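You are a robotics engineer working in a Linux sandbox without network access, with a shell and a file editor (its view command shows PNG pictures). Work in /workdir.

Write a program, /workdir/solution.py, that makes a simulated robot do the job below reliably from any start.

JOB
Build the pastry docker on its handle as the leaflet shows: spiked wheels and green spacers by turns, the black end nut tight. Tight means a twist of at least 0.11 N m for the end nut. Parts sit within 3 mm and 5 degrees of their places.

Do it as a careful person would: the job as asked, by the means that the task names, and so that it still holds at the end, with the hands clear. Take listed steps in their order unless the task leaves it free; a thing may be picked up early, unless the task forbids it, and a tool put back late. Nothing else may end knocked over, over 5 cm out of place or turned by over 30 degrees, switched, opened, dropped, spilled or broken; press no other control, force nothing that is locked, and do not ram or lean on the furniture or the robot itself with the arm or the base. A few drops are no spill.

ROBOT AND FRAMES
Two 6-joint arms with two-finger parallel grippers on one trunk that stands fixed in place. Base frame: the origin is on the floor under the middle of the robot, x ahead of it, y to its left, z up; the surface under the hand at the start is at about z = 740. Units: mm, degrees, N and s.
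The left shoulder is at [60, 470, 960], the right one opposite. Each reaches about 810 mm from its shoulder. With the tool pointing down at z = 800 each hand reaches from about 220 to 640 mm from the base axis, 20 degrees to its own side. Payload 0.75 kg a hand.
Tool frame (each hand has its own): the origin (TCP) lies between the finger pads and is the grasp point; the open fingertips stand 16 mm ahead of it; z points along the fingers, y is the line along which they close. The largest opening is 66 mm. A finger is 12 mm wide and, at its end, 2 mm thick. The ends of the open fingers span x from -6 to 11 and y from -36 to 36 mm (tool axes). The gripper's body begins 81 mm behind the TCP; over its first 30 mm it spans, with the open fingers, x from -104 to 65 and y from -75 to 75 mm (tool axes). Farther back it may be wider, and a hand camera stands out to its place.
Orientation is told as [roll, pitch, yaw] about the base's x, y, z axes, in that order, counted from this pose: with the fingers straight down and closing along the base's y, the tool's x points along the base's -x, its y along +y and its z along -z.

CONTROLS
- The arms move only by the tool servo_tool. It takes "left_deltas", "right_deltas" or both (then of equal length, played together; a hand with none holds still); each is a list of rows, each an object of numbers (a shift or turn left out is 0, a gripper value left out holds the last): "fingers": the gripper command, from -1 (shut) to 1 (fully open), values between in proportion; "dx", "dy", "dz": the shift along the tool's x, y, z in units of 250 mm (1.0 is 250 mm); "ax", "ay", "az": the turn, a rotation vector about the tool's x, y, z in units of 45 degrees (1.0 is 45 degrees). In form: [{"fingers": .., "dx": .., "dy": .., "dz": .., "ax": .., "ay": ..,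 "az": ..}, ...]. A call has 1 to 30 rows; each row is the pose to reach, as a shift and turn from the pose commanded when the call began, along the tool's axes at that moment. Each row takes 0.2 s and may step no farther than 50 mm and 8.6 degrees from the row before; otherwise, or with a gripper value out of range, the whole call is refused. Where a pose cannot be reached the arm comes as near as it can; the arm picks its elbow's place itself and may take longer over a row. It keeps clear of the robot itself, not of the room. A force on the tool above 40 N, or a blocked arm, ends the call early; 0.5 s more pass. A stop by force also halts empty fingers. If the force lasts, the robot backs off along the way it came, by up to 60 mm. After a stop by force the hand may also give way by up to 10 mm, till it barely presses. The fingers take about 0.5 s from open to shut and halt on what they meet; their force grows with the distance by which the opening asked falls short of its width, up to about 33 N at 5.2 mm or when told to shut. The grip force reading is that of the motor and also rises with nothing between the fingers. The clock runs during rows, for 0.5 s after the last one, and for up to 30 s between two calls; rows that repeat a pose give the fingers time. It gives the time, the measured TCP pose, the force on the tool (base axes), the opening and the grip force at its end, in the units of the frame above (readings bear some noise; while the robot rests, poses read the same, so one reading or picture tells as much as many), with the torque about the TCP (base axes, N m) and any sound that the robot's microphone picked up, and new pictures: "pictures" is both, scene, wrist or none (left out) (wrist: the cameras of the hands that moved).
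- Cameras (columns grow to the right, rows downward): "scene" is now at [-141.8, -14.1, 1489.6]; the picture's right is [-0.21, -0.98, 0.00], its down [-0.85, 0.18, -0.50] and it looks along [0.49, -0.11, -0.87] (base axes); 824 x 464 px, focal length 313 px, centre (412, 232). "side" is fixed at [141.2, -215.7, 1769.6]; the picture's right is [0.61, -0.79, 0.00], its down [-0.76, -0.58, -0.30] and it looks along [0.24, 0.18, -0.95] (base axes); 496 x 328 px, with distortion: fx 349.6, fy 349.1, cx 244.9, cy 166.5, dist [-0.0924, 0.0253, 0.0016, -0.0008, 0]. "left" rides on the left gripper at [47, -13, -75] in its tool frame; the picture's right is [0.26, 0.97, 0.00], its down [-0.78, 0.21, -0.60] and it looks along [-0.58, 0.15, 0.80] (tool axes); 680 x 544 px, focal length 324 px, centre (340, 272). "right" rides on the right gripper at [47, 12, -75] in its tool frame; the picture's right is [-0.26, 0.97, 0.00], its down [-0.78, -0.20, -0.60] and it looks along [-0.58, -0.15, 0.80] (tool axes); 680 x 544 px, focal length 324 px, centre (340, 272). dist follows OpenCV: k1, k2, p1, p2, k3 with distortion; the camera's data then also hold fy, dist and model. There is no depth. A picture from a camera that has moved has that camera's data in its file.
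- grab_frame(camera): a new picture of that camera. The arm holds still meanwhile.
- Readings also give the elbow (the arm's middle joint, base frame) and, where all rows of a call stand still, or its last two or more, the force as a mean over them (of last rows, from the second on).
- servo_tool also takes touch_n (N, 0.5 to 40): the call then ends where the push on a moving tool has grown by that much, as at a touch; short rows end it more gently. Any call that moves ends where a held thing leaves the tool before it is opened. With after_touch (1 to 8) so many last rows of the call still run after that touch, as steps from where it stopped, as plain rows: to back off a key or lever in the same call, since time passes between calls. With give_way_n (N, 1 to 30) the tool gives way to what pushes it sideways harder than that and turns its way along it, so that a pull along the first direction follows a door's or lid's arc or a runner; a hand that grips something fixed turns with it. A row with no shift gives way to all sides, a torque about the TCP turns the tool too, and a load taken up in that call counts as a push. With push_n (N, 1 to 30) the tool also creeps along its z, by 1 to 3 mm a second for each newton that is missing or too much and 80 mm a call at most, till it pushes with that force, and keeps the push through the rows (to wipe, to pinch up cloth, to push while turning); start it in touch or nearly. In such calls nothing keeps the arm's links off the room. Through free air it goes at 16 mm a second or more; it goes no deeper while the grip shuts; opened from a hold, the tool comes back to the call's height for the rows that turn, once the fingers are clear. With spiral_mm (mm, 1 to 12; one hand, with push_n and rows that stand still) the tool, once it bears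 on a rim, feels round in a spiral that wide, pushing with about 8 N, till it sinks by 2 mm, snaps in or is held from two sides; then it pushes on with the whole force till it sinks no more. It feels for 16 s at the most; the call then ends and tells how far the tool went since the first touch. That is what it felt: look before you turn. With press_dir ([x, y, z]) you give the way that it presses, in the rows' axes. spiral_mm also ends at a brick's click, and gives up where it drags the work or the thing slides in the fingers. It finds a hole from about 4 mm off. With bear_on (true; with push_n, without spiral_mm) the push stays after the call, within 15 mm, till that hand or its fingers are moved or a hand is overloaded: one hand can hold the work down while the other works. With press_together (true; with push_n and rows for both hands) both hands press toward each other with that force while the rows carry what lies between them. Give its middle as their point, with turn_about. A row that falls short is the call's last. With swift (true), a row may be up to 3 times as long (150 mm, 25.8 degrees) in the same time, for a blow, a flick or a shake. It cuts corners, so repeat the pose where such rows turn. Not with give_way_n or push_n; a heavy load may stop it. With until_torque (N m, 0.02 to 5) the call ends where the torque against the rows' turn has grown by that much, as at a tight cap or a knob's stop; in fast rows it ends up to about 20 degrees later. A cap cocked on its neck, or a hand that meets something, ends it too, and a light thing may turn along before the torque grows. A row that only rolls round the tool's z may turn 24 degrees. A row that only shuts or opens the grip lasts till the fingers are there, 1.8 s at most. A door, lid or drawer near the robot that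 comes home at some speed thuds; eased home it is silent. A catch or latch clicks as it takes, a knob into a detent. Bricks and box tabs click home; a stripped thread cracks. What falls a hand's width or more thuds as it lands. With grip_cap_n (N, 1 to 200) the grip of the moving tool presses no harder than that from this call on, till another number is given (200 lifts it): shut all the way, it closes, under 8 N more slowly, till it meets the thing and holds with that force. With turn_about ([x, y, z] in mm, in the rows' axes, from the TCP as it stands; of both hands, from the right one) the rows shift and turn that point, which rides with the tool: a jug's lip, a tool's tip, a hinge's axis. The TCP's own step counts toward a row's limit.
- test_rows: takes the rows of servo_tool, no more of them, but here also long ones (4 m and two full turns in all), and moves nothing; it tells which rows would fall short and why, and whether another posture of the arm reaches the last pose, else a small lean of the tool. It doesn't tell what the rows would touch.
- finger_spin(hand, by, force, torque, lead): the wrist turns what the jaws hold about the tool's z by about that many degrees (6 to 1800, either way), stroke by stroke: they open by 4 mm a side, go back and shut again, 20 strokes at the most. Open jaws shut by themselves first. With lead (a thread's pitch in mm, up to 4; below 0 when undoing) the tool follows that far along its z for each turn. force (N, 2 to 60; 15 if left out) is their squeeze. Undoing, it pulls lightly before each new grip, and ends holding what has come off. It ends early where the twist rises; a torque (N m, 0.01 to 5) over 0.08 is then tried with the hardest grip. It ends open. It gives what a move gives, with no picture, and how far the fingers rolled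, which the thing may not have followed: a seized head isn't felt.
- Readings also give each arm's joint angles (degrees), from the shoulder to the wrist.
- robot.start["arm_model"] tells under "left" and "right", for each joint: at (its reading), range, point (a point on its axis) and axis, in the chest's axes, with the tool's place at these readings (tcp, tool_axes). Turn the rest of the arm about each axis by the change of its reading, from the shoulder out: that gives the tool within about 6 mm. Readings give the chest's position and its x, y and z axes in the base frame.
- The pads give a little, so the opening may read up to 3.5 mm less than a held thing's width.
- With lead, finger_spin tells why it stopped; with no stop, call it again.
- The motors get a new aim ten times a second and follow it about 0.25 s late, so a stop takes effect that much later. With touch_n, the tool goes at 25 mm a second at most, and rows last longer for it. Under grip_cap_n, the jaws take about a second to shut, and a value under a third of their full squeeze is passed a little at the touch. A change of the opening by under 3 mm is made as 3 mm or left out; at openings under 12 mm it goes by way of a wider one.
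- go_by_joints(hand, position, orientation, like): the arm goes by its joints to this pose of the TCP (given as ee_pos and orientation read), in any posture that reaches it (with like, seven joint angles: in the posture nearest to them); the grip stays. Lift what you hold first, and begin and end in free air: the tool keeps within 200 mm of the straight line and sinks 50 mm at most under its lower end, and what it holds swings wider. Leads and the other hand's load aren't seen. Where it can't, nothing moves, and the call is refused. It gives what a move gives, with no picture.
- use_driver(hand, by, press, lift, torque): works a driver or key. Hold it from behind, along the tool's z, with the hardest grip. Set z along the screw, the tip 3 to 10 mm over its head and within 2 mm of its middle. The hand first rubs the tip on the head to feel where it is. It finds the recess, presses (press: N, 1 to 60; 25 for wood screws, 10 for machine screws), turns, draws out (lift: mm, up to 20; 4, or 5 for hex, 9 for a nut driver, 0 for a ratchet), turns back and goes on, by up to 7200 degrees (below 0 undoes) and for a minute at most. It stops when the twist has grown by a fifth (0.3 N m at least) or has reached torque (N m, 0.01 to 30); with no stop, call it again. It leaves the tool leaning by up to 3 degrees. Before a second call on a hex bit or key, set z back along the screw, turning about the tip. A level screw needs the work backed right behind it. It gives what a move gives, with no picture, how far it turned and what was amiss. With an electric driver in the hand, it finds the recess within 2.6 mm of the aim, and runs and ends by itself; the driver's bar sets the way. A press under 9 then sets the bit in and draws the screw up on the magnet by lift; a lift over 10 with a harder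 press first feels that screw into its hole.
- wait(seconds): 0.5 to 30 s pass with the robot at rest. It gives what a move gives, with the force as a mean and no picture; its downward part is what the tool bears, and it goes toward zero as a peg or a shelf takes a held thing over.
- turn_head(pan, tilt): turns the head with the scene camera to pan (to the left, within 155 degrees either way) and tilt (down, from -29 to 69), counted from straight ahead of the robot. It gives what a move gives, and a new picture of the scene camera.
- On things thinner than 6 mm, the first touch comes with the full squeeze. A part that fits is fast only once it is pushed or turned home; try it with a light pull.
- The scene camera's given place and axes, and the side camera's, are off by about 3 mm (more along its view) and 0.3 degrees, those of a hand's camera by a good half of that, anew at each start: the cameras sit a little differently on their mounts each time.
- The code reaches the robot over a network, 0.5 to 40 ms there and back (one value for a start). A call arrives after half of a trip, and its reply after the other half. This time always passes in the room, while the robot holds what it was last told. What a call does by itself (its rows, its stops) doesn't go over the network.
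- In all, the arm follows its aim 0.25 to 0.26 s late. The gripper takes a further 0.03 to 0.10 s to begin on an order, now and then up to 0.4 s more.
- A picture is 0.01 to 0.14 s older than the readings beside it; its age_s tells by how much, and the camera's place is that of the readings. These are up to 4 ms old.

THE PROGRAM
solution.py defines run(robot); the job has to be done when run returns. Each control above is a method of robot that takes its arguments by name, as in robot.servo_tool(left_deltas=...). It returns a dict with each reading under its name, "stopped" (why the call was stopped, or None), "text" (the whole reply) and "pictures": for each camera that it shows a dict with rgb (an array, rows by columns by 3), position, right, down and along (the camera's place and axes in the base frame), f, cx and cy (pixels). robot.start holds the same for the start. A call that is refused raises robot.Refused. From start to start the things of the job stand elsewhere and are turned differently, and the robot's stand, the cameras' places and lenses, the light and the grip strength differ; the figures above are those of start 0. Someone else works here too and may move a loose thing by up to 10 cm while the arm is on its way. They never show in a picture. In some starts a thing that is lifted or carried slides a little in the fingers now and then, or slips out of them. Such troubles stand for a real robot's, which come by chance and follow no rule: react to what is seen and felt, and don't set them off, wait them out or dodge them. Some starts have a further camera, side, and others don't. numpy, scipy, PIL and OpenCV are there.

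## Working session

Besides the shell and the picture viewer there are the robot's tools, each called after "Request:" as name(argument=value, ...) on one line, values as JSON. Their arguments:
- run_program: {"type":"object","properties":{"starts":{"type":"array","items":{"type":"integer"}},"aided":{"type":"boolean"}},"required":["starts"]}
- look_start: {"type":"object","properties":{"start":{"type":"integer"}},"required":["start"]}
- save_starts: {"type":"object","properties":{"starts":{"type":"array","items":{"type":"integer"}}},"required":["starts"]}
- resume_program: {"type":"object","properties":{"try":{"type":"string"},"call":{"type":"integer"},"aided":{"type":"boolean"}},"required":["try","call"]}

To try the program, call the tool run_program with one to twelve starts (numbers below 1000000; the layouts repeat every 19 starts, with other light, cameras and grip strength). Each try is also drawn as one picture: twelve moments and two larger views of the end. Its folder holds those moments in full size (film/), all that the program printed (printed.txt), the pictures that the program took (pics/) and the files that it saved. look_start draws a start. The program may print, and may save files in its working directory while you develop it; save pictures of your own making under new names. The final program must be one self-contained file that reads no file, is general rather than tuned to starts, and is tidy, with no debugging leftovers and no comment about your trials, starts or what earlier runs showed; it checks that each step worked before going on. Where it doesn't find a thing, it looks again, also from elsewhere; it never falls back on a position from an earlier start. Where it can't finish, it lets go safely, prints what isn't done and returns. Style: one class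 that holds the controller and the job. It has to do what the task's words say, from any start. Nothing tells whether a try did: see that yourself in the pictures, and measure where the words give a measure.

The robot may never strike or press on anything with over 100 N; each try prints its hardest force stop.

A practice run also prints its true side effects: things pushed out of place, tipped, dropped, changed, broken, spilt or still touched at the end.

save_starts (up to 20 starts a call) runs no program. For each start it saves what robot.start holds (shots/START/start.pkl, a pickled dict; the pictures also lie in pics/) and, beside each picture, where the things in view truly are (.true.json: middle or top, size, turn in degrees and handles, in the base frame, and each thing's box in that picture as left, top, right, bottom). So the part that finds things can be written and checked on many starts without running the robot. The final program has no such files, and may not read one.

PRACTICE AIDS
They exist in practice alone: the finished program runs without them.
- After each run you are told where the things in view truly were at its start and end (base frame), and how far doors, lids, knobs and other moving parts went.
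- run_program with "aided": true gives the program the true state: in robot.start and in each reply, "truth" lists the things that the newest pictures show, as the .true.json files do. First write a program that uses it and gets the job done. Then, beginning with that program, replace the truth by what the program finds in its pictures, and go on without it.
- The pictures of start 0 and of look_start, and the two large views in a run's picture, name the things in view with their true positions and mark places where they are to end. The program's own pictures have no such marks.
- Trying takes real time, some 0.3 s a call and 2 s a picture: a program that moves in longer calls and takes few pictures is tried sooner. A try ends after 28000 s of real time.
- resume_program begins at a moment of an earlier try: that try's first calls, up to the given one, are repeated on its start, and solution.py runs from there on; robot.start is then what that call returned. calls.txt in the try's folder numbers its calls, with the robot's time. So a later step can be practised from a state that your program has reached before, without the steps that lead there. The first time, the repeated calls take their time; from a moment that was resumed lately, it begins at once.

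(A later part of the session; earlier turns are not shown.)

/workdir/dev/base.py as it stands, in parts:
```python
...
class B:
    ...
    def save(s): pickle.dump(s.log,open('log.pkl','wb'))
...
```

View /workdir/pics/a.png

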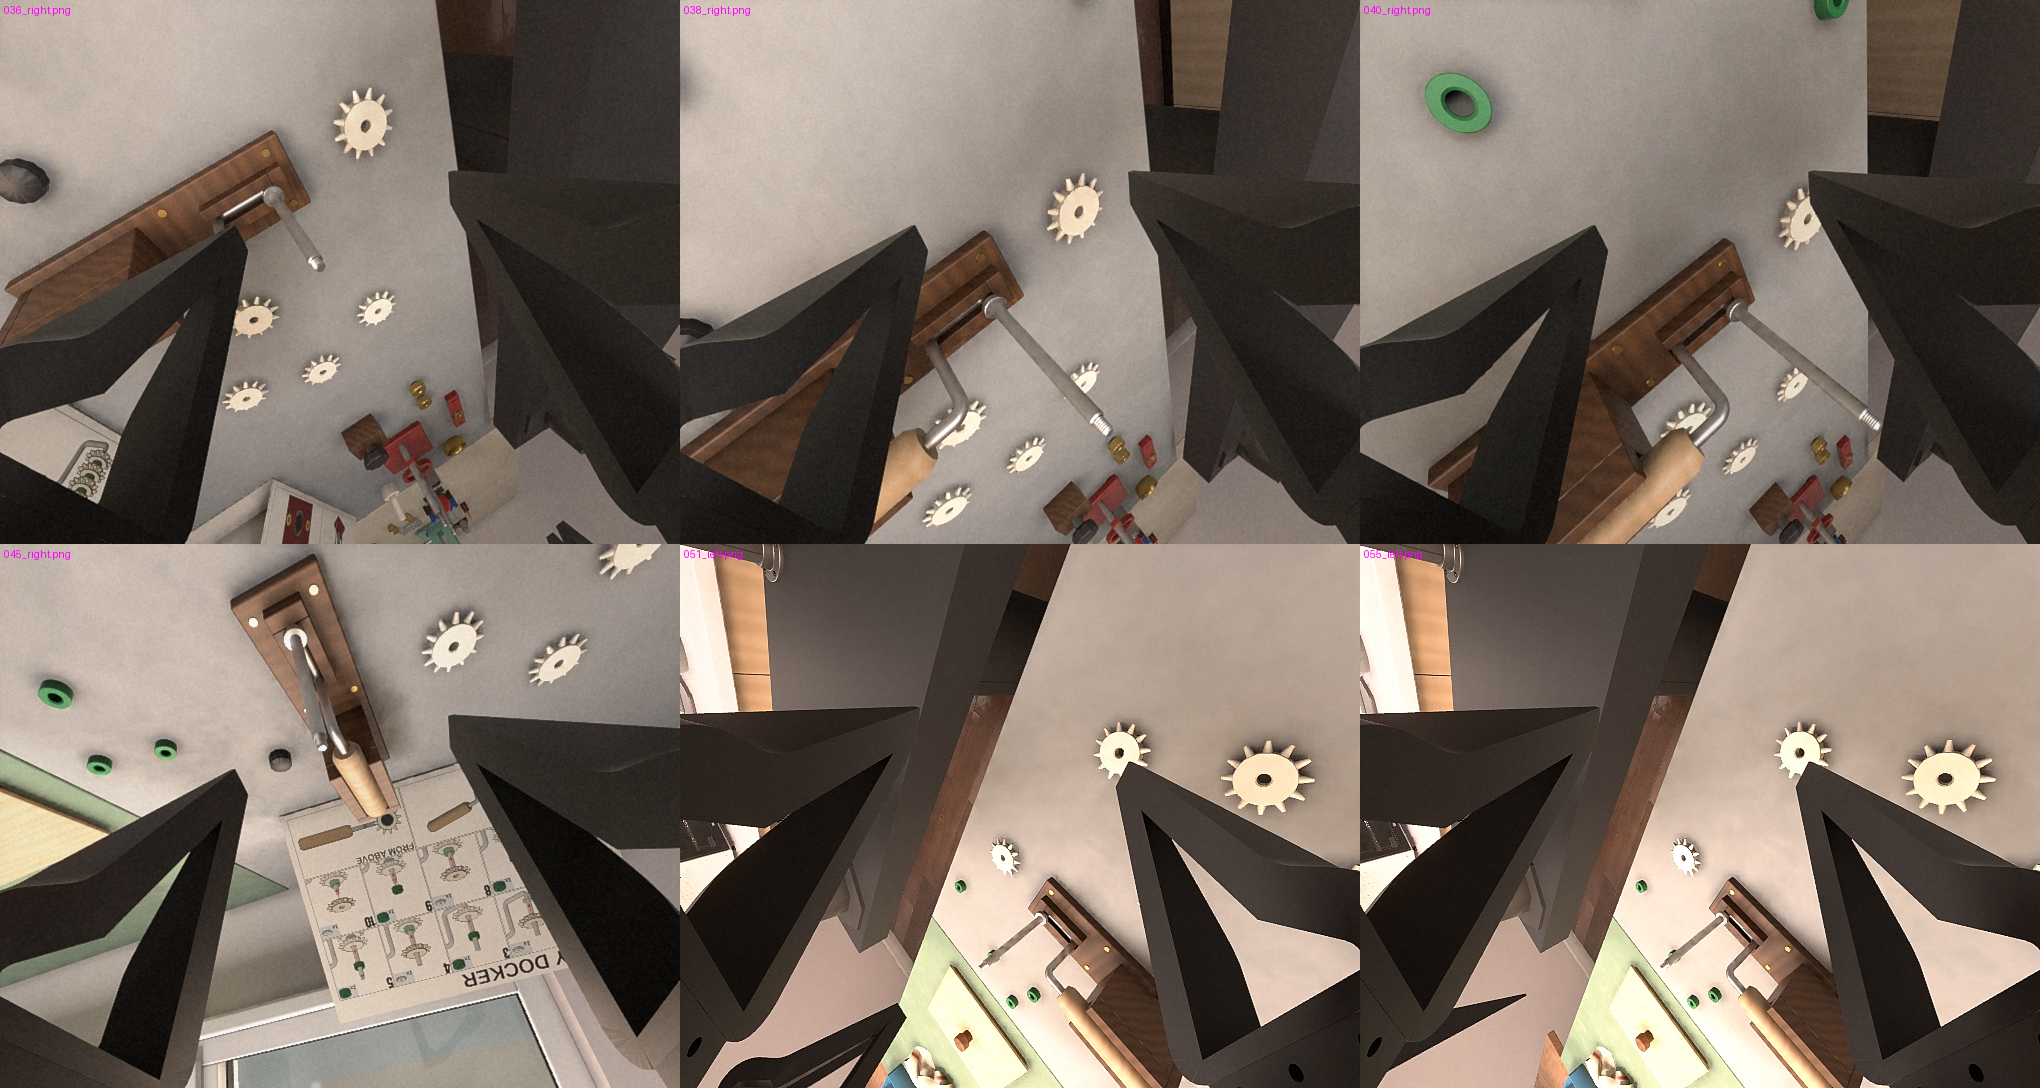

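View /workdir/pics/b.png

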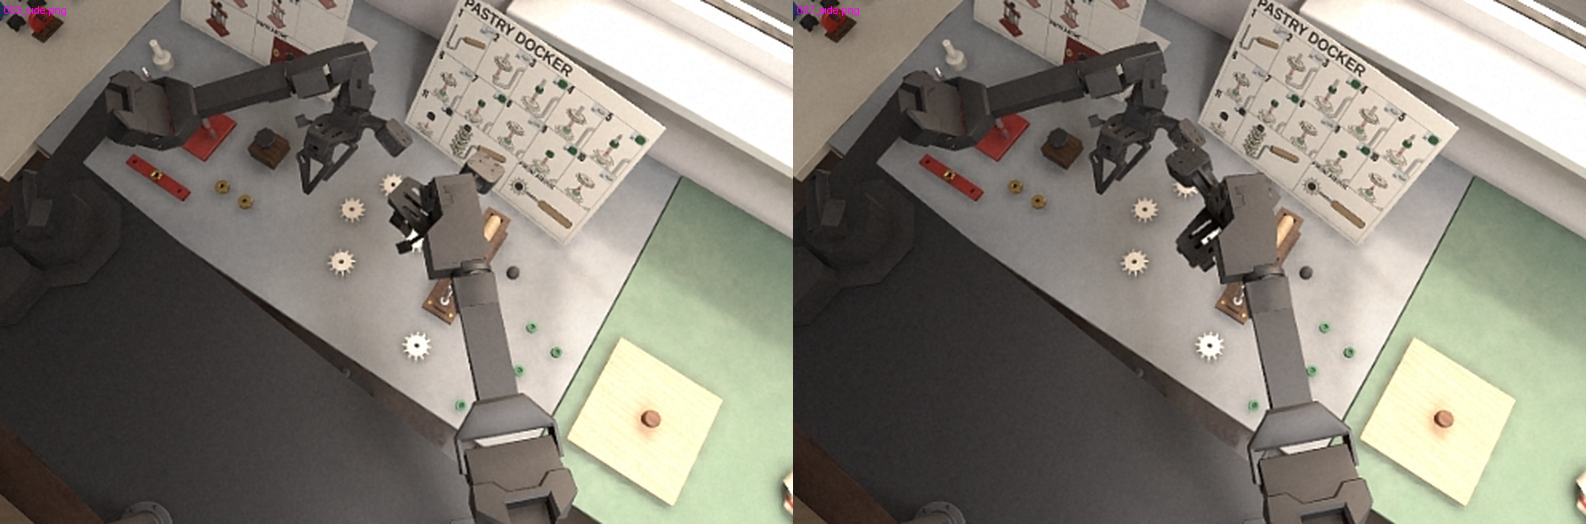

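```bash
cd /workdir; cat > dev/cam.py <<'E'
import numpy as np, json, pickle, cv2
from scipy.spatial.transform import Rotation as Rot
def camR(p):
    R=np.array([p['right'],p['down'],p['along']],float).T
    U,_,Vt=np.linalg.svd(R); return U@Vt
def proj(P,pos,R,f,cx,cy):
    c=(np.atleast_2d(P)-pos)@R
    return np.stack([cx+f*c[:,0]/c[:,2],cy+f*c[:,1]/c[:,2]],1)
E
cat > dev/t1.py <<'E'
import sys; sys.path.insert(0,'dev')
from cam import *
from scipy.optimize import least_squares
for s in range(19):
    d=pickle.load(open(f'shots/{s}/start.pkl','rb'))
    out=f'{s:2d} '
    for c in ['left','right','scene']:
        p=d['pictures'][c]; T=json.load(open(f'shots/{s}/pics/000_{c}.true.json'))['things']
        H,W=p['rgb'].shape[:2]
        P=[];U=[]
        for t in T:
            b=t['box']
            if t['name'] in('spiked wheel','green spacer','end nut','large thumb nut') and b[0]>1 and b[1]>1 and b[2]<W-2 and b[3]<H-2:
                P.append(t['centre']);U.append([(b[0]+b[2])/2,(b[1]+b[3])/2])
        P=np.array(P);U=np.array(U);R=camR(p)
        def res(x): return np.r_[(proj(P,p['position']+x[3:],Rot.from_rotvec(x[:3],degrees=True).as_matrix()@R,p['f'],p['cx'],p['cy'])-U).ravel(),x[3:]/10]
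        r=least_squares(res,np.zeros(6),loss='soft_l1')
        out+=f"{c} f={p['f']:.0f} n={len(P)} {np.round(r.x,1)} {np.median(np.abs(r.fun)):.1f} | "
    print(out)
E
python3 dev/t1.py
```

```text
Traceback (most recent call last):
  File "/workdir/dev/t1.py", line 12, in <module>
    b=t['box']
      ~^^^^^^^
KeyError: 'box'
```

```bash
cd /workdir; sed -i "s/b=t\['box'\]/b=t.get('box',[0,0,0,0])/" dev/t1.py; python3 dev/t1.py
```

```text
 0 left f=324 n=5 [-1.2 -2.3 -0.9 -1.  -1.7 -0.5] 0.2 | right f=324 n=8 [ 5.3  0.3 -2.6 -4.1  5.7  4.2] 0.4 | scene f=313 n=12 [-0.4 -0.1  0.3 -0.2  0.6 -0.6] 0.1 | 
 1 left f=324 n=10 [-2.7  0.6  0.2 -2.5  0.5  2.4] 0.3 | right f=324 n=6 [-2.1 -0.4  1.8  9.7 -1.3  2.9] 0.3 | scene f=318 n=12 [-0.1 -0.1  0.3  1.5 -0.3 -4. ] 0.2 | 
 2 left f=324 n=5 [-0.4  0.6  1.2 -1.7  4.4 -2.2] 0.2 | right f=324 n=7 [-2.7 -2.2 -0.9  0.2 -0.2 -7.4] 0.3 | scene f=308 n=12 [-0.1  0.1  0.1 -4.8  1.5  2.2] 0.2 | 
 3 left f=324 n=7 [-3.4 -0.3  7.3 -2.2 -6.1 -4.1] 0.3 | right f=324 n=7 [-2.8 -1.6 -0.6  3.3  3.4 -3.8] 0.4 | scene f=328 n=12 [-0.4 -0.1 -0.  -2.4  0.7  1.4] 0.1 | 
 4 left f=324 n=9 [ 0.3  3.  -5.5  1.9 13.8  2.4] 0.2 | right f=324 n=6 [-1.7 -3.1  0.1 -1.2  3.  -1.8] 0.3 | scene f=299 n=12 [ 0.   0.2 -0.  -2.4 -0.1  0.4] 0.2 | 
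 5 left f=324 n=5 [-1.1 -1.5 -0.5  0.2  2.  -5.7] 0.2 | right f=324 n=8 [ 2.   3.   1.9 -2.1 -5.1  6. ] 0.2 | scene f=300 n=12 [-0.2 -0.5  0.2 -3.8  0.3 -2.2] 0.2 | 
 6 left f=324 n=6 [-0.5  3.  -4.2  5.9 10.1  3.2] 0.3 | right f=324 n=9 [-1.9  1.2  1.3  1.7 -6.1  0.8] 0.4 | scene f=314 n=12 [-0.6 -0.4 -0.1  0.   2.2 -1.3] 0.2 | 
 7 left f=324 n=4 [ 3.7 -2.  -1.6  0.8  4.9 -3.6] 0.1 | right f=324 n=7 [ 2.8  4.  -2.2  2.  -3.7  5.4] 0.3 | scene f=283 n=11 [ 0.   0.2 -0.   1.5 -0.5 -1.4] 0.2 | 
 8 left f=324 n=6 [0.3 2.3 3.  0.5 1.7 0.6] 0.3 | right f=324 n=7 [ 2.3  2.1 -3.3  6.2 -0.4  3.3] 0.3 | scene f=327 n=11 [ 0.1 -0.4  0.2 -0.6  2.6 -2. ] 0.1 | 
 9 left f=324 n=5 [-2.9 -0.4  1.7  2.3  2.1  0.3] 0.2 | right f=324 n=8 [-1.9 -0.2  0.9 -0.4  2.5 -4.6] 0.3 | scene f=320 n=11 [-0.2 -0.1  0.  -2.9 -1.  -2.7] 0.2 | 
10 left f=324 n=9 [-3.6  3.  -1.5 -5.3  2.2  5.8] 0.4 | right f=324 n=7 [ 1.9  3.6 -0.7  3.1 -4.   8.5] 0.3 | scene f=319 n=12 [ 0.1  0.1  0.1 -6.2  3.2  3.4] 0.2 | 
11 left f=324 n=4 [ 0.2 -4.3 -1.6 -1.  -0.4 -6.1] 0.2 | right f=324 n=8 [-2.2 -2.1  0.6 -2.5 -0.4 -5.9] 0.3 | scene f=306 n=12 [-0.3 -0.4  0.  -3.3 -0.1 -2. ] 0.2 | 
12 left f=324 n=5 [ 2.  -1.5 -4.8  0.5  4.6 -5. ] 0.4 | right f=324 n=5 [-2.9 -1.3  0.1  2.6  0.3 -2.9] 0.2 | scene f=314 n=11 [-0.2 -0.6 -0.1 -7.7  4.9  0.1] 0.3 | 
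13 left f=324 n=2 [-2.6 -0.2  0.7  0.   0.2 -0.5] 0.0 | right f=324 n=8 [ 0.9  2.4 -2.3  2.2 -1.9  3. ] 0.3 | scene f=290 n=11 [-0.2 -0.1  0.3 -8.5  0.8  7. ] 0.1 | 
14 left f=324 n=6 [  2.6  -4.9  -3.2 -13.9  -4.9  -7.5] 0.5 | right f=324 n=7 [-1.4 -0.5  2.3  1.8 -3.7 -4.6] 0.2 | scene f=286 n=10 [ 0.  -0.3 -0.1  2.8 -0.9 -3.8] 0.2 | 
15 left f=324 n=9 [-1.1  4.1 -3.1  0.1 11.5  8.8] 0.3 | right f=324 n=9 [ 2.2  2.   0.  -1.5 -4.1  1.5] 0.2 | scene f=353 n=12 [-0.1  0.3  0.1 -3.3 -0.4  1.5] 0.1 | 
16 left f=324 n=6 [-0.3 -0.  -0.6 -1.3  4.3 -2.3] 0.2 | right f=324 n=6 [-0.7 -0.7  1.6 -1.1 -1.4 -2.2] 0.2 | scene f=323 n=11 [0.1 0.  0.1 0.9 1.2 0.7] 0.1 | 
17 left f=324 n=7 [-1.1  0.   2.8  0.1  0.5  1.7] 0.1 | right f=324 n=7 [-1.9 -1.9 -2.1  2.2  3.8 -4. ] 0.2 | scene f=347 n=12 [ 0.1  0.1  0.1  0.7  1.6 -0.6] 0.2 | 
18 left f=324 n=4 [-0.3  0.   1.9 -0.7 -1.5 -0.7] 0.1 | right f=324 n=6 [ 2.4  1.8 -2.   0.7  0.7  1. ] 0.2 | scene f=383 n=12 [ 0.3 -0.1  0.1 -2.4  1.7  0.9] 0.2 | 
```

```bash
cd /workdir; python3 -c "
from PIL import Image
r='runs/003_start0/pics/'
L=[(r+'051_left.png',(520,170,660,290)),(r+'016_right.png',(190,0,330,120)),(r+'040_right.png',(30,40,170,160)),(r+'036_right.png',(0,120,140,240)),(r+'038_right.png',(340,350,480,470)),(r+'038_right.png',(230,220,370,340)),(r+'014_right.png',(200,80,340,200)),(r+'014_right.png',(190,170,330,290))]
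W=Image.new('RGB',(4*490,2*420))
for k,(f,c) in enumerate(L): W.paste(Image.open(f).crop(c).resize((490,420),Image.BICUBIC),(490*(k%4),420*(k//4)))
W.save('pics/a.png')"
```

```text
(no output)
```

View /workdir/pics/a.png

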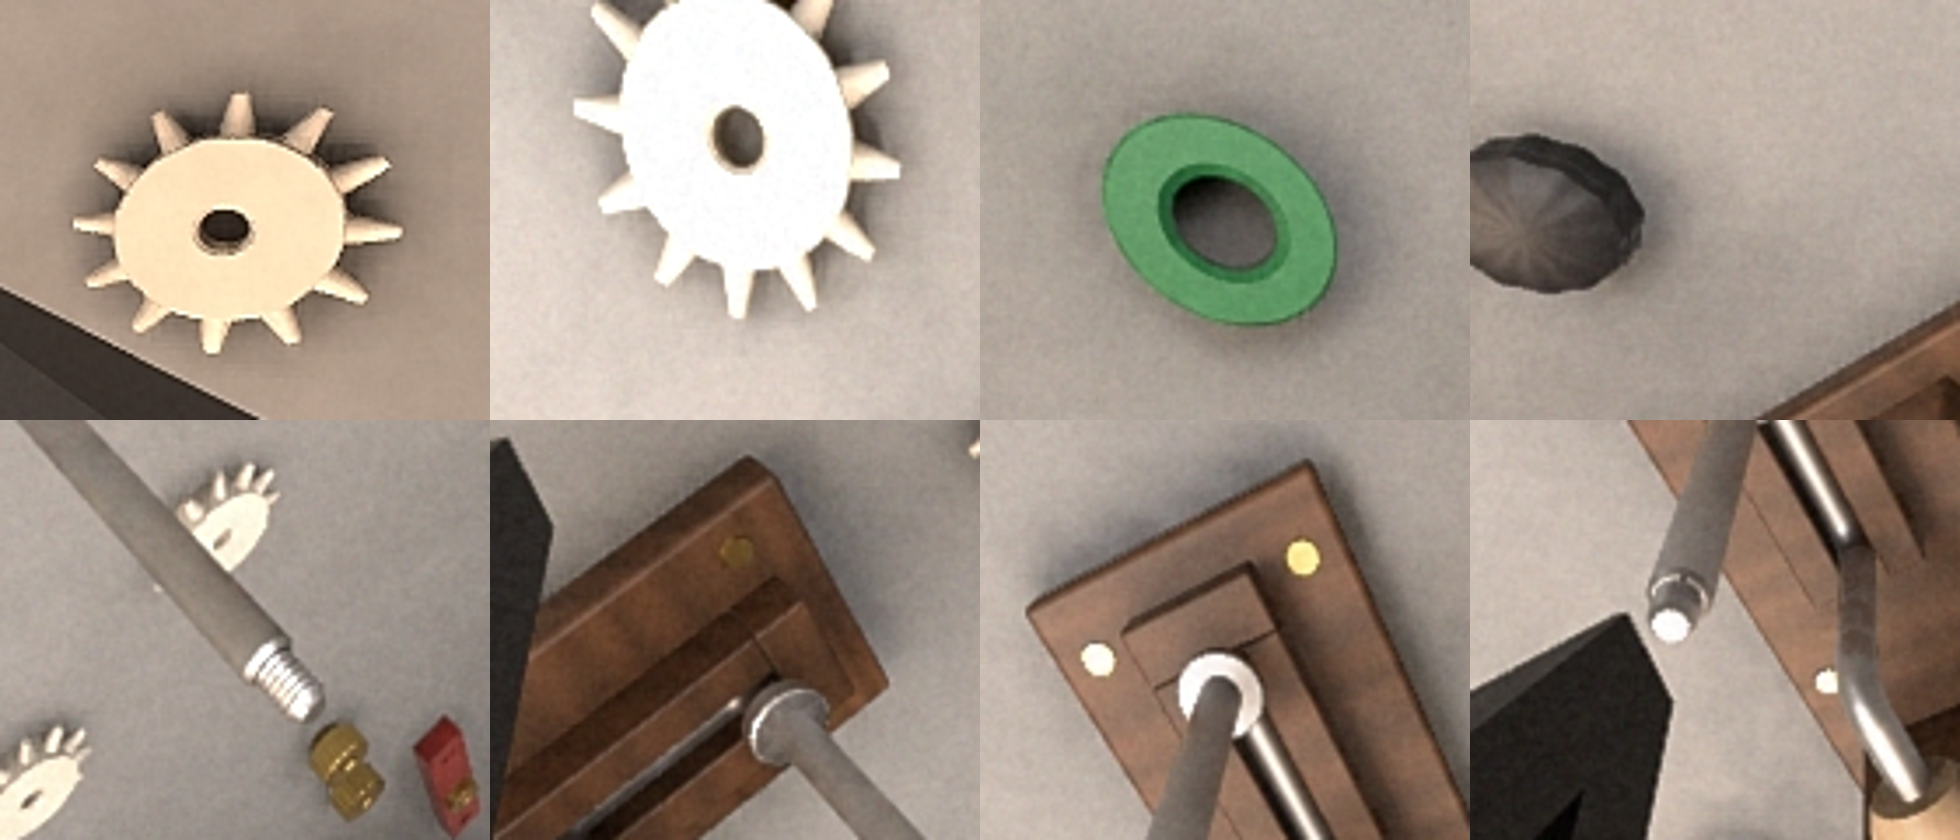

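```bash
cd /workdir; cat > dev/edge.py <<'E'
import sys; sys.path.insert(0,'dev')
from cam import *
from scipy.ndimage import map_coordinates
def load(run):
    L=pickle.load(open(f'runs/{run}/log.pkl','rb')); out=[]; last=None
    for e in L:
        if 'left_ee_pos' in e: last=e
        for c,p in (e.get('pictures') or {}).items():
            out.append(dict(cam=c,pic=p,rd=last,tag=e['tag'],truth=e.get('truth')))
    return L,out
def profiles(img,U,N,L,step=0.5):
    t=np.arange(-L,L+1e-6,step)
    X=(U[:,None,0]+N[:,None,0]*t).astype(np.float32); Y=(U[:,None,1]+N[:,None,1]*t).astype(np.float32)
    return t,cv2.remap(img,X-0.5,Y-0.5,cv2.INTER_LINEAR,borderMode=cv2.BORDER_REPLICATE)
E
cat > dev/t2.py <<'E'
import sys; sys.path.insert(0,'dev')
from edge import *
L,V=load('003_start0')
T=L[0]['truth']
ims=[]
for v in V:
    if v['cam']!='right': continue
    p=v['pic']; R=Rot.from_rotvec([5.3,0.3,-2.6],degrees=True).as_matrix()@camR(p); pos=p['position']+[-4,5.7,4]
    im=p['rgb'].copy()
    for t in T:
        u=proj(np.array(t['centre'])+[0,0,5],pos,R,p['f'],p['cx'],p['cy'])[0]
        if abs(u).max()<2000: cv2.circle(im,(int(u[0]),int(u[1])),3,(255,0,0),-1)
    ims.append(cv2.resize(im,None,fx=.5,fy=.5,interpolation=cv2.INTER_AREA))
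while len(ims)%6: ims.append(ims[0]*0)
cv2.imwrite('pics/a.png',np.vstack([np.hstack(ims[i:i+6]) for i in range(0,len(ims),6)])[...,::-1])
E
python3 dev/t2.py
```

```text
(no output)
```

View /workdir/pics/a.png

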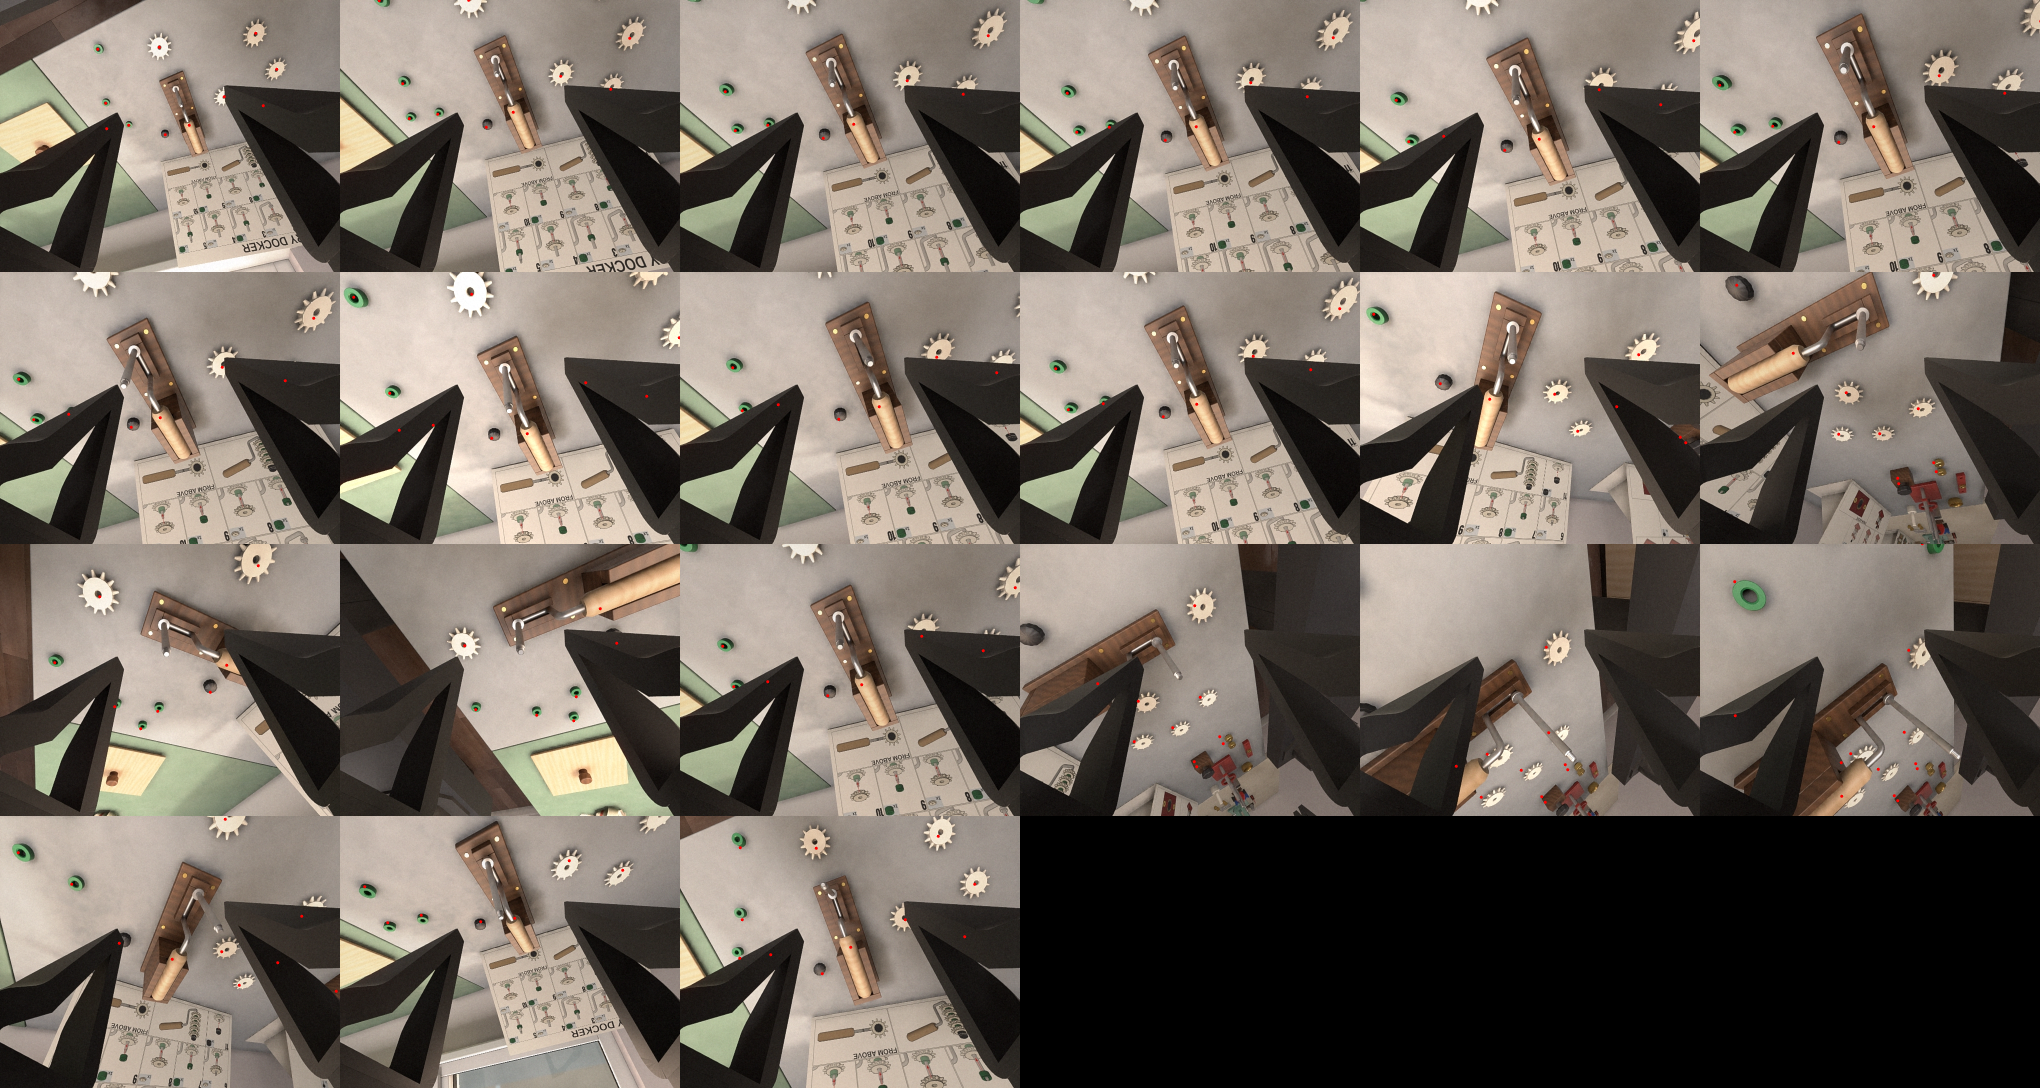

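```bash
cd /workdir; cat >> dev/edge.py <<'E'
def ring(r,z,n=32,ph=0):
    a=np.arange(n)*2*np.pi/n+ph
    return np.stack([r*np.cos(a),r*np.sin(a),np.full(n,float(z))],1)
def lathe(prof,n=32,ph=0): return np.vstack([ring(r,z,n,ph) for r,z in prof])
def Rz(a): 
    c,s=np.cos(a),np.sin(a); return np.array([[c,-s,0],[s,c,0],[0,0,1.]])
def wheel_prims(rd=19,r0=3.2,r1=1.2,rt=27):
    pr=[lathe([(rd-.4,0),(rd,.4),(rd,9.6),(rd-.4,10)],48)]
    sp=lathe([(r0,rd-.5),(r1,rt)],12)[:,[2,0,1]]+[0,0,5]
    return pr+[sp@Rz(k*np.pi/6).T for k in range(12)]
def outline(prims,pos,R,p,gap=3.0,clear=2.5,others=()):
    H,W=p['rgb'].shape[:2]; mask=np.zeros((H,W),np.uint8)
    P=[];N=[];K=[];I=[]
    for k,V in enumerate(list(prims)+list(others)):
        if ((V-pos)@R[:,2]).min()<10: continue
        u=proj(V,pos,R,p['f'],p['cx'],p['cy'])
        idx=cv2.convexHull(u.astype(np.float32),returnPoints=False)[:,0]
        cv2.fillConvexPoly(mask,np.round((u[idx]-.5)*16).astype(np.int32),1,shift=4)
        if k>=len(prims): continue
        nx=np.roll(idx,-1); d=u[nx]-u[idx]; ln=np.linalg.norm(d,axis=1)+1e-9; cum=np.r_[0,np.cumsum(ln)]
        s=np.arange(gap/2,cum[-1],gap); e=np.searchsorted(cum,s)-1; t=((s-cum[e])/ln[e])[:,None]
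        za=((V[idx[e]]-pos)@R[:,2])[:,None]; zb=((V[nx[e]]-pos)@R[:,2])[:,None]; t=t*za/(t*za+(1-t)*zb)
        P.append(V[idx[e]]*(1-t)+V[nx[e]]*t); N.append(np.stack([d[e,1],-d[e,0]],1)/ln[e,None]); K.append(np.full(len(e),k)); I.append(np.c_[idx[e],nx[e],t])
    if not P: return np.zeros((0,3)),np.zeros((0,2)),np.zeros((0,2)),np.zeros(0,int),np.zeros((0,3))
    P=np.vstack(P);N=np.vstack(N);K=np.concatenate(K);I=np.vstack(I)
    U=proj(P,pos,R,p['f'],p['cx'],p['cy']); Q=np.floor(U+clear*N).astype(int)
    ok=(Q[:,0]>=4)&(Q[:,0]<W-4)&(Q[:,1]>=4)&(Q[:,1]<H-4)
    ok[ok]=mask[Q[ok,1],Q[ok,0]]==0
    return P[ok],U[ok],N[ok],K[ok],I[ok]
def find_edges(score,U,N,L):
    t,pr=profiles(score,U,N,L+1)
    g=pr[:,:-4]-pr[:,4:]; g=g[:,:]; tt=t[2:-2]
    j=np.clip(g.argmax(1),1,len(tt)-2); i=np.arange(len(j))
    a,b,c=g[i,j-1],g[i,j],g[i,j+1]
    off=np.clip(0.5*(a-c)/np.minimum(a-2*b+c,-1e-6),-1,1)
    return tt[j]+0.5*off,b*(b>=np.maximum(a,c))
E
cat > dev/t3.py <<'E'
import sys; sys.path.insert(0,'dev')
from edge import *
from scipy.optimize import least_squares
from scipy import ndimage as ni
L,V=load('003_start0'); T=L[0]['truth']
V=[v for v in V if v['cam']=='right']
g=np.median([v['pic']['rgb'].mean(2) for v in V],0); mx=np.sort([v['pic']['rgb'].mean(2) for v in V],0)[-8]
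fm=ni.binary_dilation(ni.binary_opening(mx<75,iterations=2),iterations=5); cv2.imwrite('pics/b.png',fm*255.)
parts=[t for t in T if t['name'] in('spiked wheel','green spacer')]
ims=[]
for n,v in enumerate(V):
    p=v['pic']; rgb=p['rgb'].astype(np.float32); lum=rgb.mean(2)
    R=Rot.from_rotvec([5.3,0.3,-2.6],degrees=True).as_matrix()@camR(p); pos=p['position']+[-4,5.7,4]
    # coarse: dark hole nearest to predicted
    dog=cv2.GaussianBlur(lum,(0,0),7)-cv2.GaussianBlur(lum,(0,0),2)
    gr=cv2.GaussianBlur(rgb[...,1]-(rgb[...,0]+rgb[...,2])/2,(0,0),5)
    br=cv2.GaussianBlur(lum,(0,0),7)-cv2.GaussianBlur(lum,(0,0),20)
    P=[];U=[]
    for t in parts:
        c=np.array(t['centre'])+[0,0,3]; u=proj(c,pos,R,p['f'],p['cx'],p['cy'])[0]; w=34 if n in(15,16,17) else 18
        if (c-pos)@R[:,2]<0 or not(w<u[0]<680-w and w<u[1]<544-w) or fm[int(u[1]),int(u[0])]: continue
        s=(gr if 'green' in t['name'] else np.minimum(dog,br*2))*(~fm); x0,y0=int(u[0])-w,int(u[1])-w; s=s[y0:y0+2*w,x0:x0+2*w]
        j,i=np.unravel_index(s.argmax(),s.shape); P.append(c);U.append([x0+i+.5,y0+j+.5])
    P=np.array(P);U=np.array(U)
    def upd(x): return pos+x[3:],Rot.from_rotvec(x[:3],degrees=True).as_matrix()@R
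    r=least_squares(lambda x:np.r_[(proj(P,*upd(x),p['f'],p['cx'],p['cy'])-U).ravel()/2,x[3:]/4,x[:3]/2],np.zeros(6),loss='soft_l1')
    pos,R=upd(r.x)
    for Ls in (5,3,2,2):
        PP=[];UU=[];NN=[]
        for t in parts:
            wheel='wheel' in t['name']
            pr=wheel_prims() if wheel else [lathe([(9.1,0),(9.5,.4),(9.5,9.6),(9.1,10)])]
            pr=[q@Rz(np.radians(t['yaw'])).T+t['centre']-[0,0,5] for q in pr]
            Pp,Uu,Nn,K,_=outline(pr,pos,R,p,gap=1.5,clear=2)
            ok=~fm[Uu[:,1].astype(int),Uu[:,0].astype(int)]
            if ok.sum()<10: continue
            d,st=find_edges(lum if wheel else -rgb[...,0],Uu[ok],Nn[ok],Ls); g=st>10
            PP.append(Pp[ok][g]);UU.append((Uu[ok]+d[:,None]*Nn[ok])[g]);NN.append(Nn[ok][g])
        PP,UU,NN=map(np.vstack,(PP,UU,NN))
        r=least_squares(lambda x:np.r_[((proj(PP,*upd(x),p['f'],p['cx'],p['cy'])-UU)*NN).sum(1)*2,x[3:]/4,x[:3]/2],np.zeros(6),loss='soft_l1')
        pos,R=upd(r.x)
    v['pos'],v['R']=pos,R
    print(n,len(PP),np.round(np.median(abs(r.fun))/2,2),np.round(Rot.from_matrix(R@camR(p).T).as_rotvec(degrees=True),2),np.round(pos-p['position'],1))
    im=p['rgb'].copy()
    for u in proj(PP,pos,R,p['f'],p['cx'],p['cy']): im[int(u[1]),int(u[0])]=(255,0,0)
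    ims.append(im)
pickle.dump(V,open('dev/V3.pkl','wb'))
cv2.imwrite('pics/a.png',np.vstack([np.hstack([ims[k] for k in r]) for r in ((1,11,13),(15,16,17))])[...,::-1])
E
python3 dev/t3.py
```

```text
0 644 0.29 [ 5.19  0.48 -2.49] [-3.7  6.3  4.2]
1 697 0.33 [ 5.05 -0.03 -2.94] [-3.   4.7  3. ]
2 673 0.35 [ 5.22 -0.41 -3.41] [-3.5  5.1  2.7]
3 673 0.35 [ 5.2  -0.28 -3.47] [-2.8  5.3  2.9]
4 275 0.27 [ 6.35 -0.53 -3.96] [-3.1  1.   7.6]
5 584 0.37 [ 5.17 -0.83 -3.63] [-3.8  3.9  2. ]
6 645 0.34 [ 5.18 -0.07 -3.68] [-2.5  5.7  2.8]
7 95 0.66 [6.18 1.33 0.48] [-6.9 -0.6 -3.7]
8 171 0.24 [ 6.21 -0.69 -4.05] [-2.3  0.8  6.1]
9 642 0.38 [ 5.17 -0.4  -3.69] [-3.1  5.4  2.7]
10 446 0.39 [ 5.57 -0.1  -3.38] [-1.9  3.8 -1.5]
11 691 0.31 [ 5.4  -0.52 -4.09] [-7.1  5.7 -3.6]
12 205 0.48 [ 4.65 -2.25 -1.9 ] [-18.6   4.9   1.5]
13 378 0.29 [ 5.27 -0.24 -3.93] [-2.1  2.1  6.5]
14 477 0.34 [ 4.99 -0.26 -3.87] [-1.9  6.3  2.8]
15 625 0.29 [ 4.13 -1.57 -4.41] [-6.8  4.4 -4.8]
16 428 0.42 [ 4.03 -1.51 -4.82] [-4.6  1.2 -8.7]
17 159 0.77 [ 2.16 -6.93 -6.13] [-23.6  10.6   9.3]
18 512 0.34 [ 4.95 -1.1  -3.91] [-4.4  6.1 -1.2]
19 591 0.38 [ 5.89  1.6  -2.42] [-7.5  6.4  4.4]
20 852 0.32 [ 4.38 -0.91 -1.1 ] [-3.5 12.8 -0.2][ WARN:0@0.834] global loadsave.cpp:1063 imwrite_ Unsupported depth image for selected encoder is fallbacked to CV_8U.
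```

View /workdir/pics/a.png

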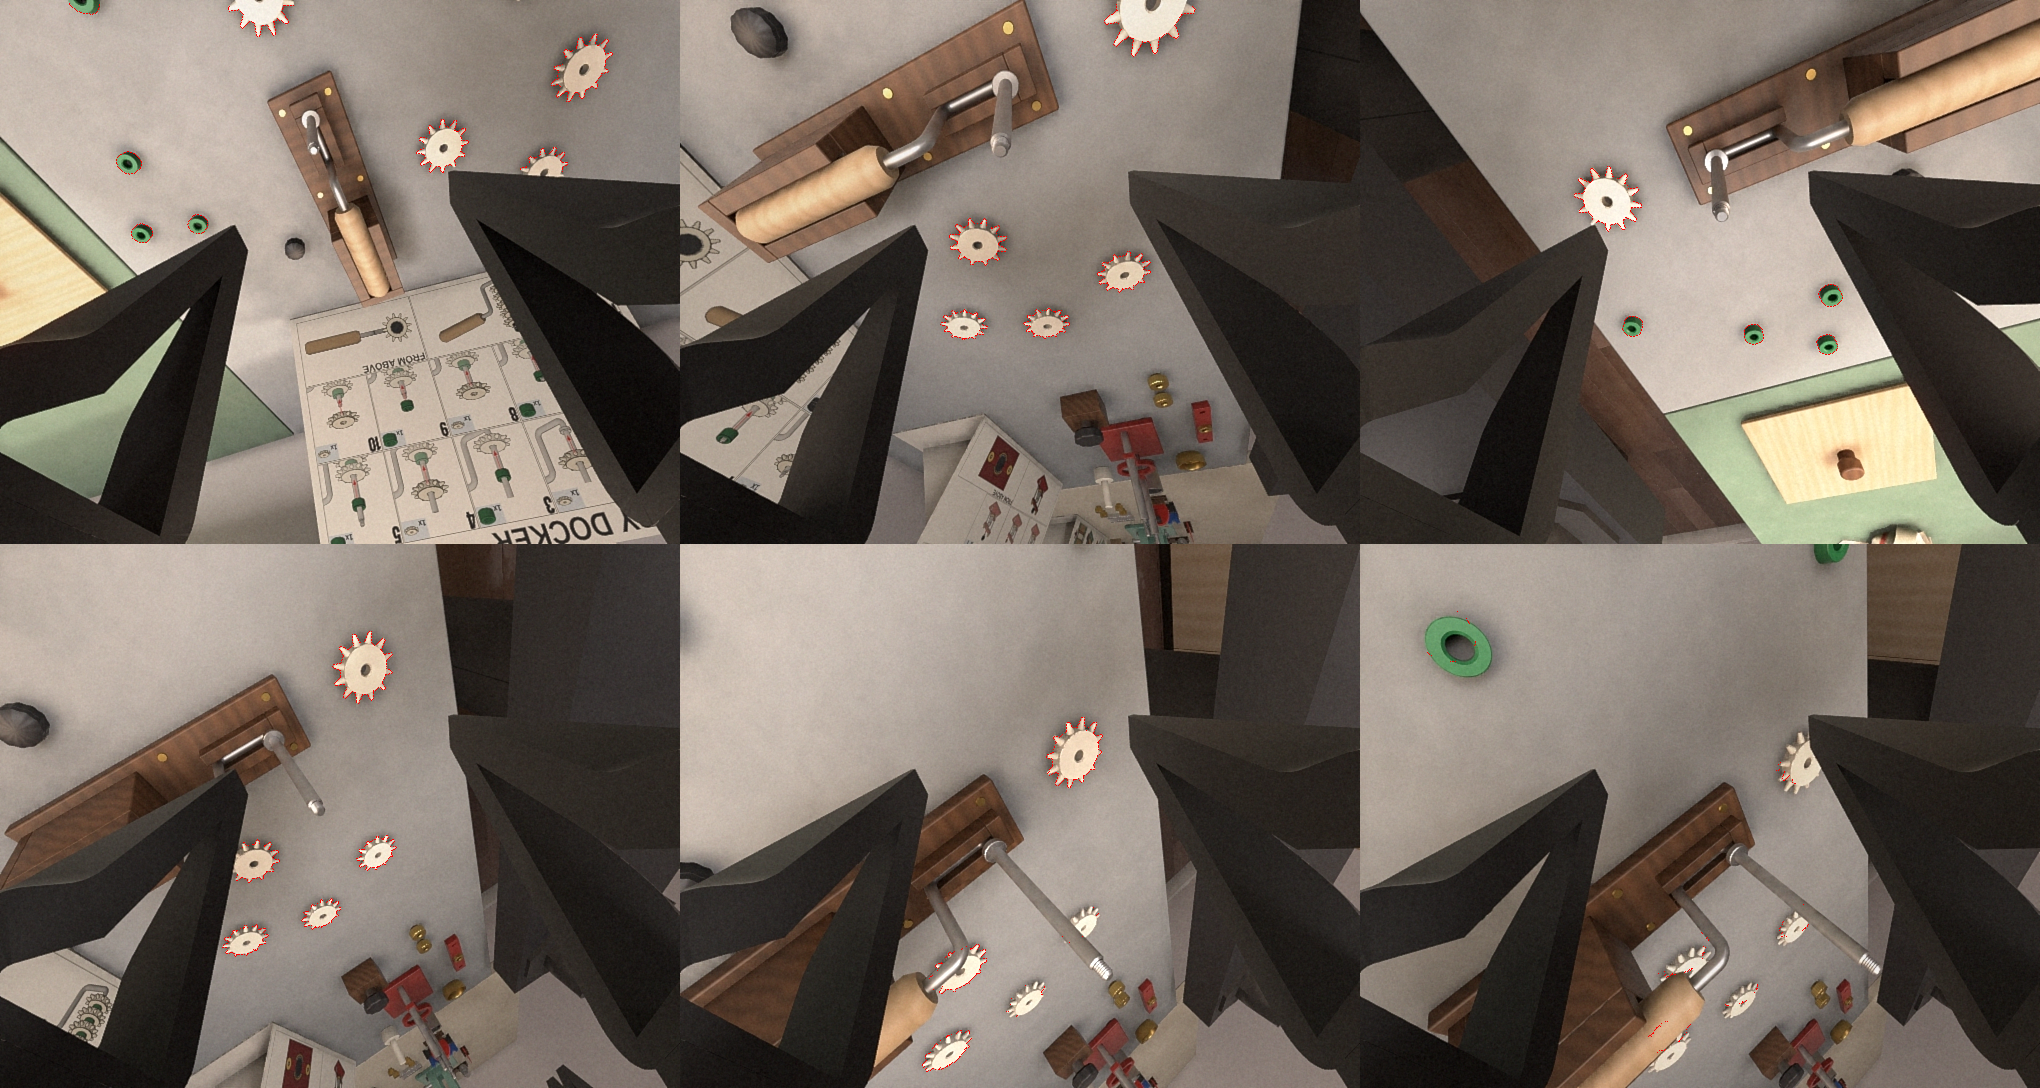

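```bash
cd /workdir; cat > dev/t4.py <<'E'
import sys; sys.path.insert(0,'dev')
from edge import *
V=pickle.load(open('dev/V3.pkl','rb'))
a=np.radians(4); Rc=Rz(a); O=np.array([480,-140,740.])-Rc@[84,0,0]
def rect(v,fn,xr,yr,s=4):
    X,Y=np.meshgrid(np.arange(xr[0],xr[1],1/s),np.arange(yr[1],yr[0],-1/s))
    P=fn(X.ravel(),Y.ravel())@Rc.T+O; p=v['pic']
    u=proj(P,v['pos'],v['R'],p['f'],p['cx'],p['cy']).astype(np.float32)-.5
    im=cv2.remap(p['rgb'],u[:,0].reshape(X.shape),u[:,1].reshape(X.shape),cv2.INTER_CUBIC)
    im=(255*(im/255.)**.7).astype(np.uint8)
    for x in range(int(np.ceil(xr[0]/10))*10,xr[1],10):
        im[::4,int((x-xr[0])*s)]=(0,0,255)
        if x%20==0: cv2.putText(im,str(x),(int((x-xr[0])*s),12),0,.4,(255,255,0))
    for y in range(int(np.ceil(yr[0]/10))*10+10,yr[1],10):
        im[int((yr[1]-y)*s),::4]=(0,0,255); cv2.putText(im,str(y),(0,int((yr[1]-y)*s)),0,.4,(255,255,0))
    return im
top=lambda z:(lambda x,y:np.c_[x,y,np.full(len(x),z)])
side=lambda v:(lambda x,y:np.c_[x,np.full(len(x),v),y])
A=[rect(V[k],top(z),(-40,210),(-40,40)) for k,z in((11,10),(1,10),(11,80),(13,80))]
B=[rect(V[k],side(z),(-40,210),(-10,150)) for k,z in((15,0),(16,0))]
cv2.imwrite('pics/a.png',np.hstack([np.vstack(A),np.vstack(B)])[...,::-1])
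E
python3 dev/t4.py
```

```text
(no output)
```

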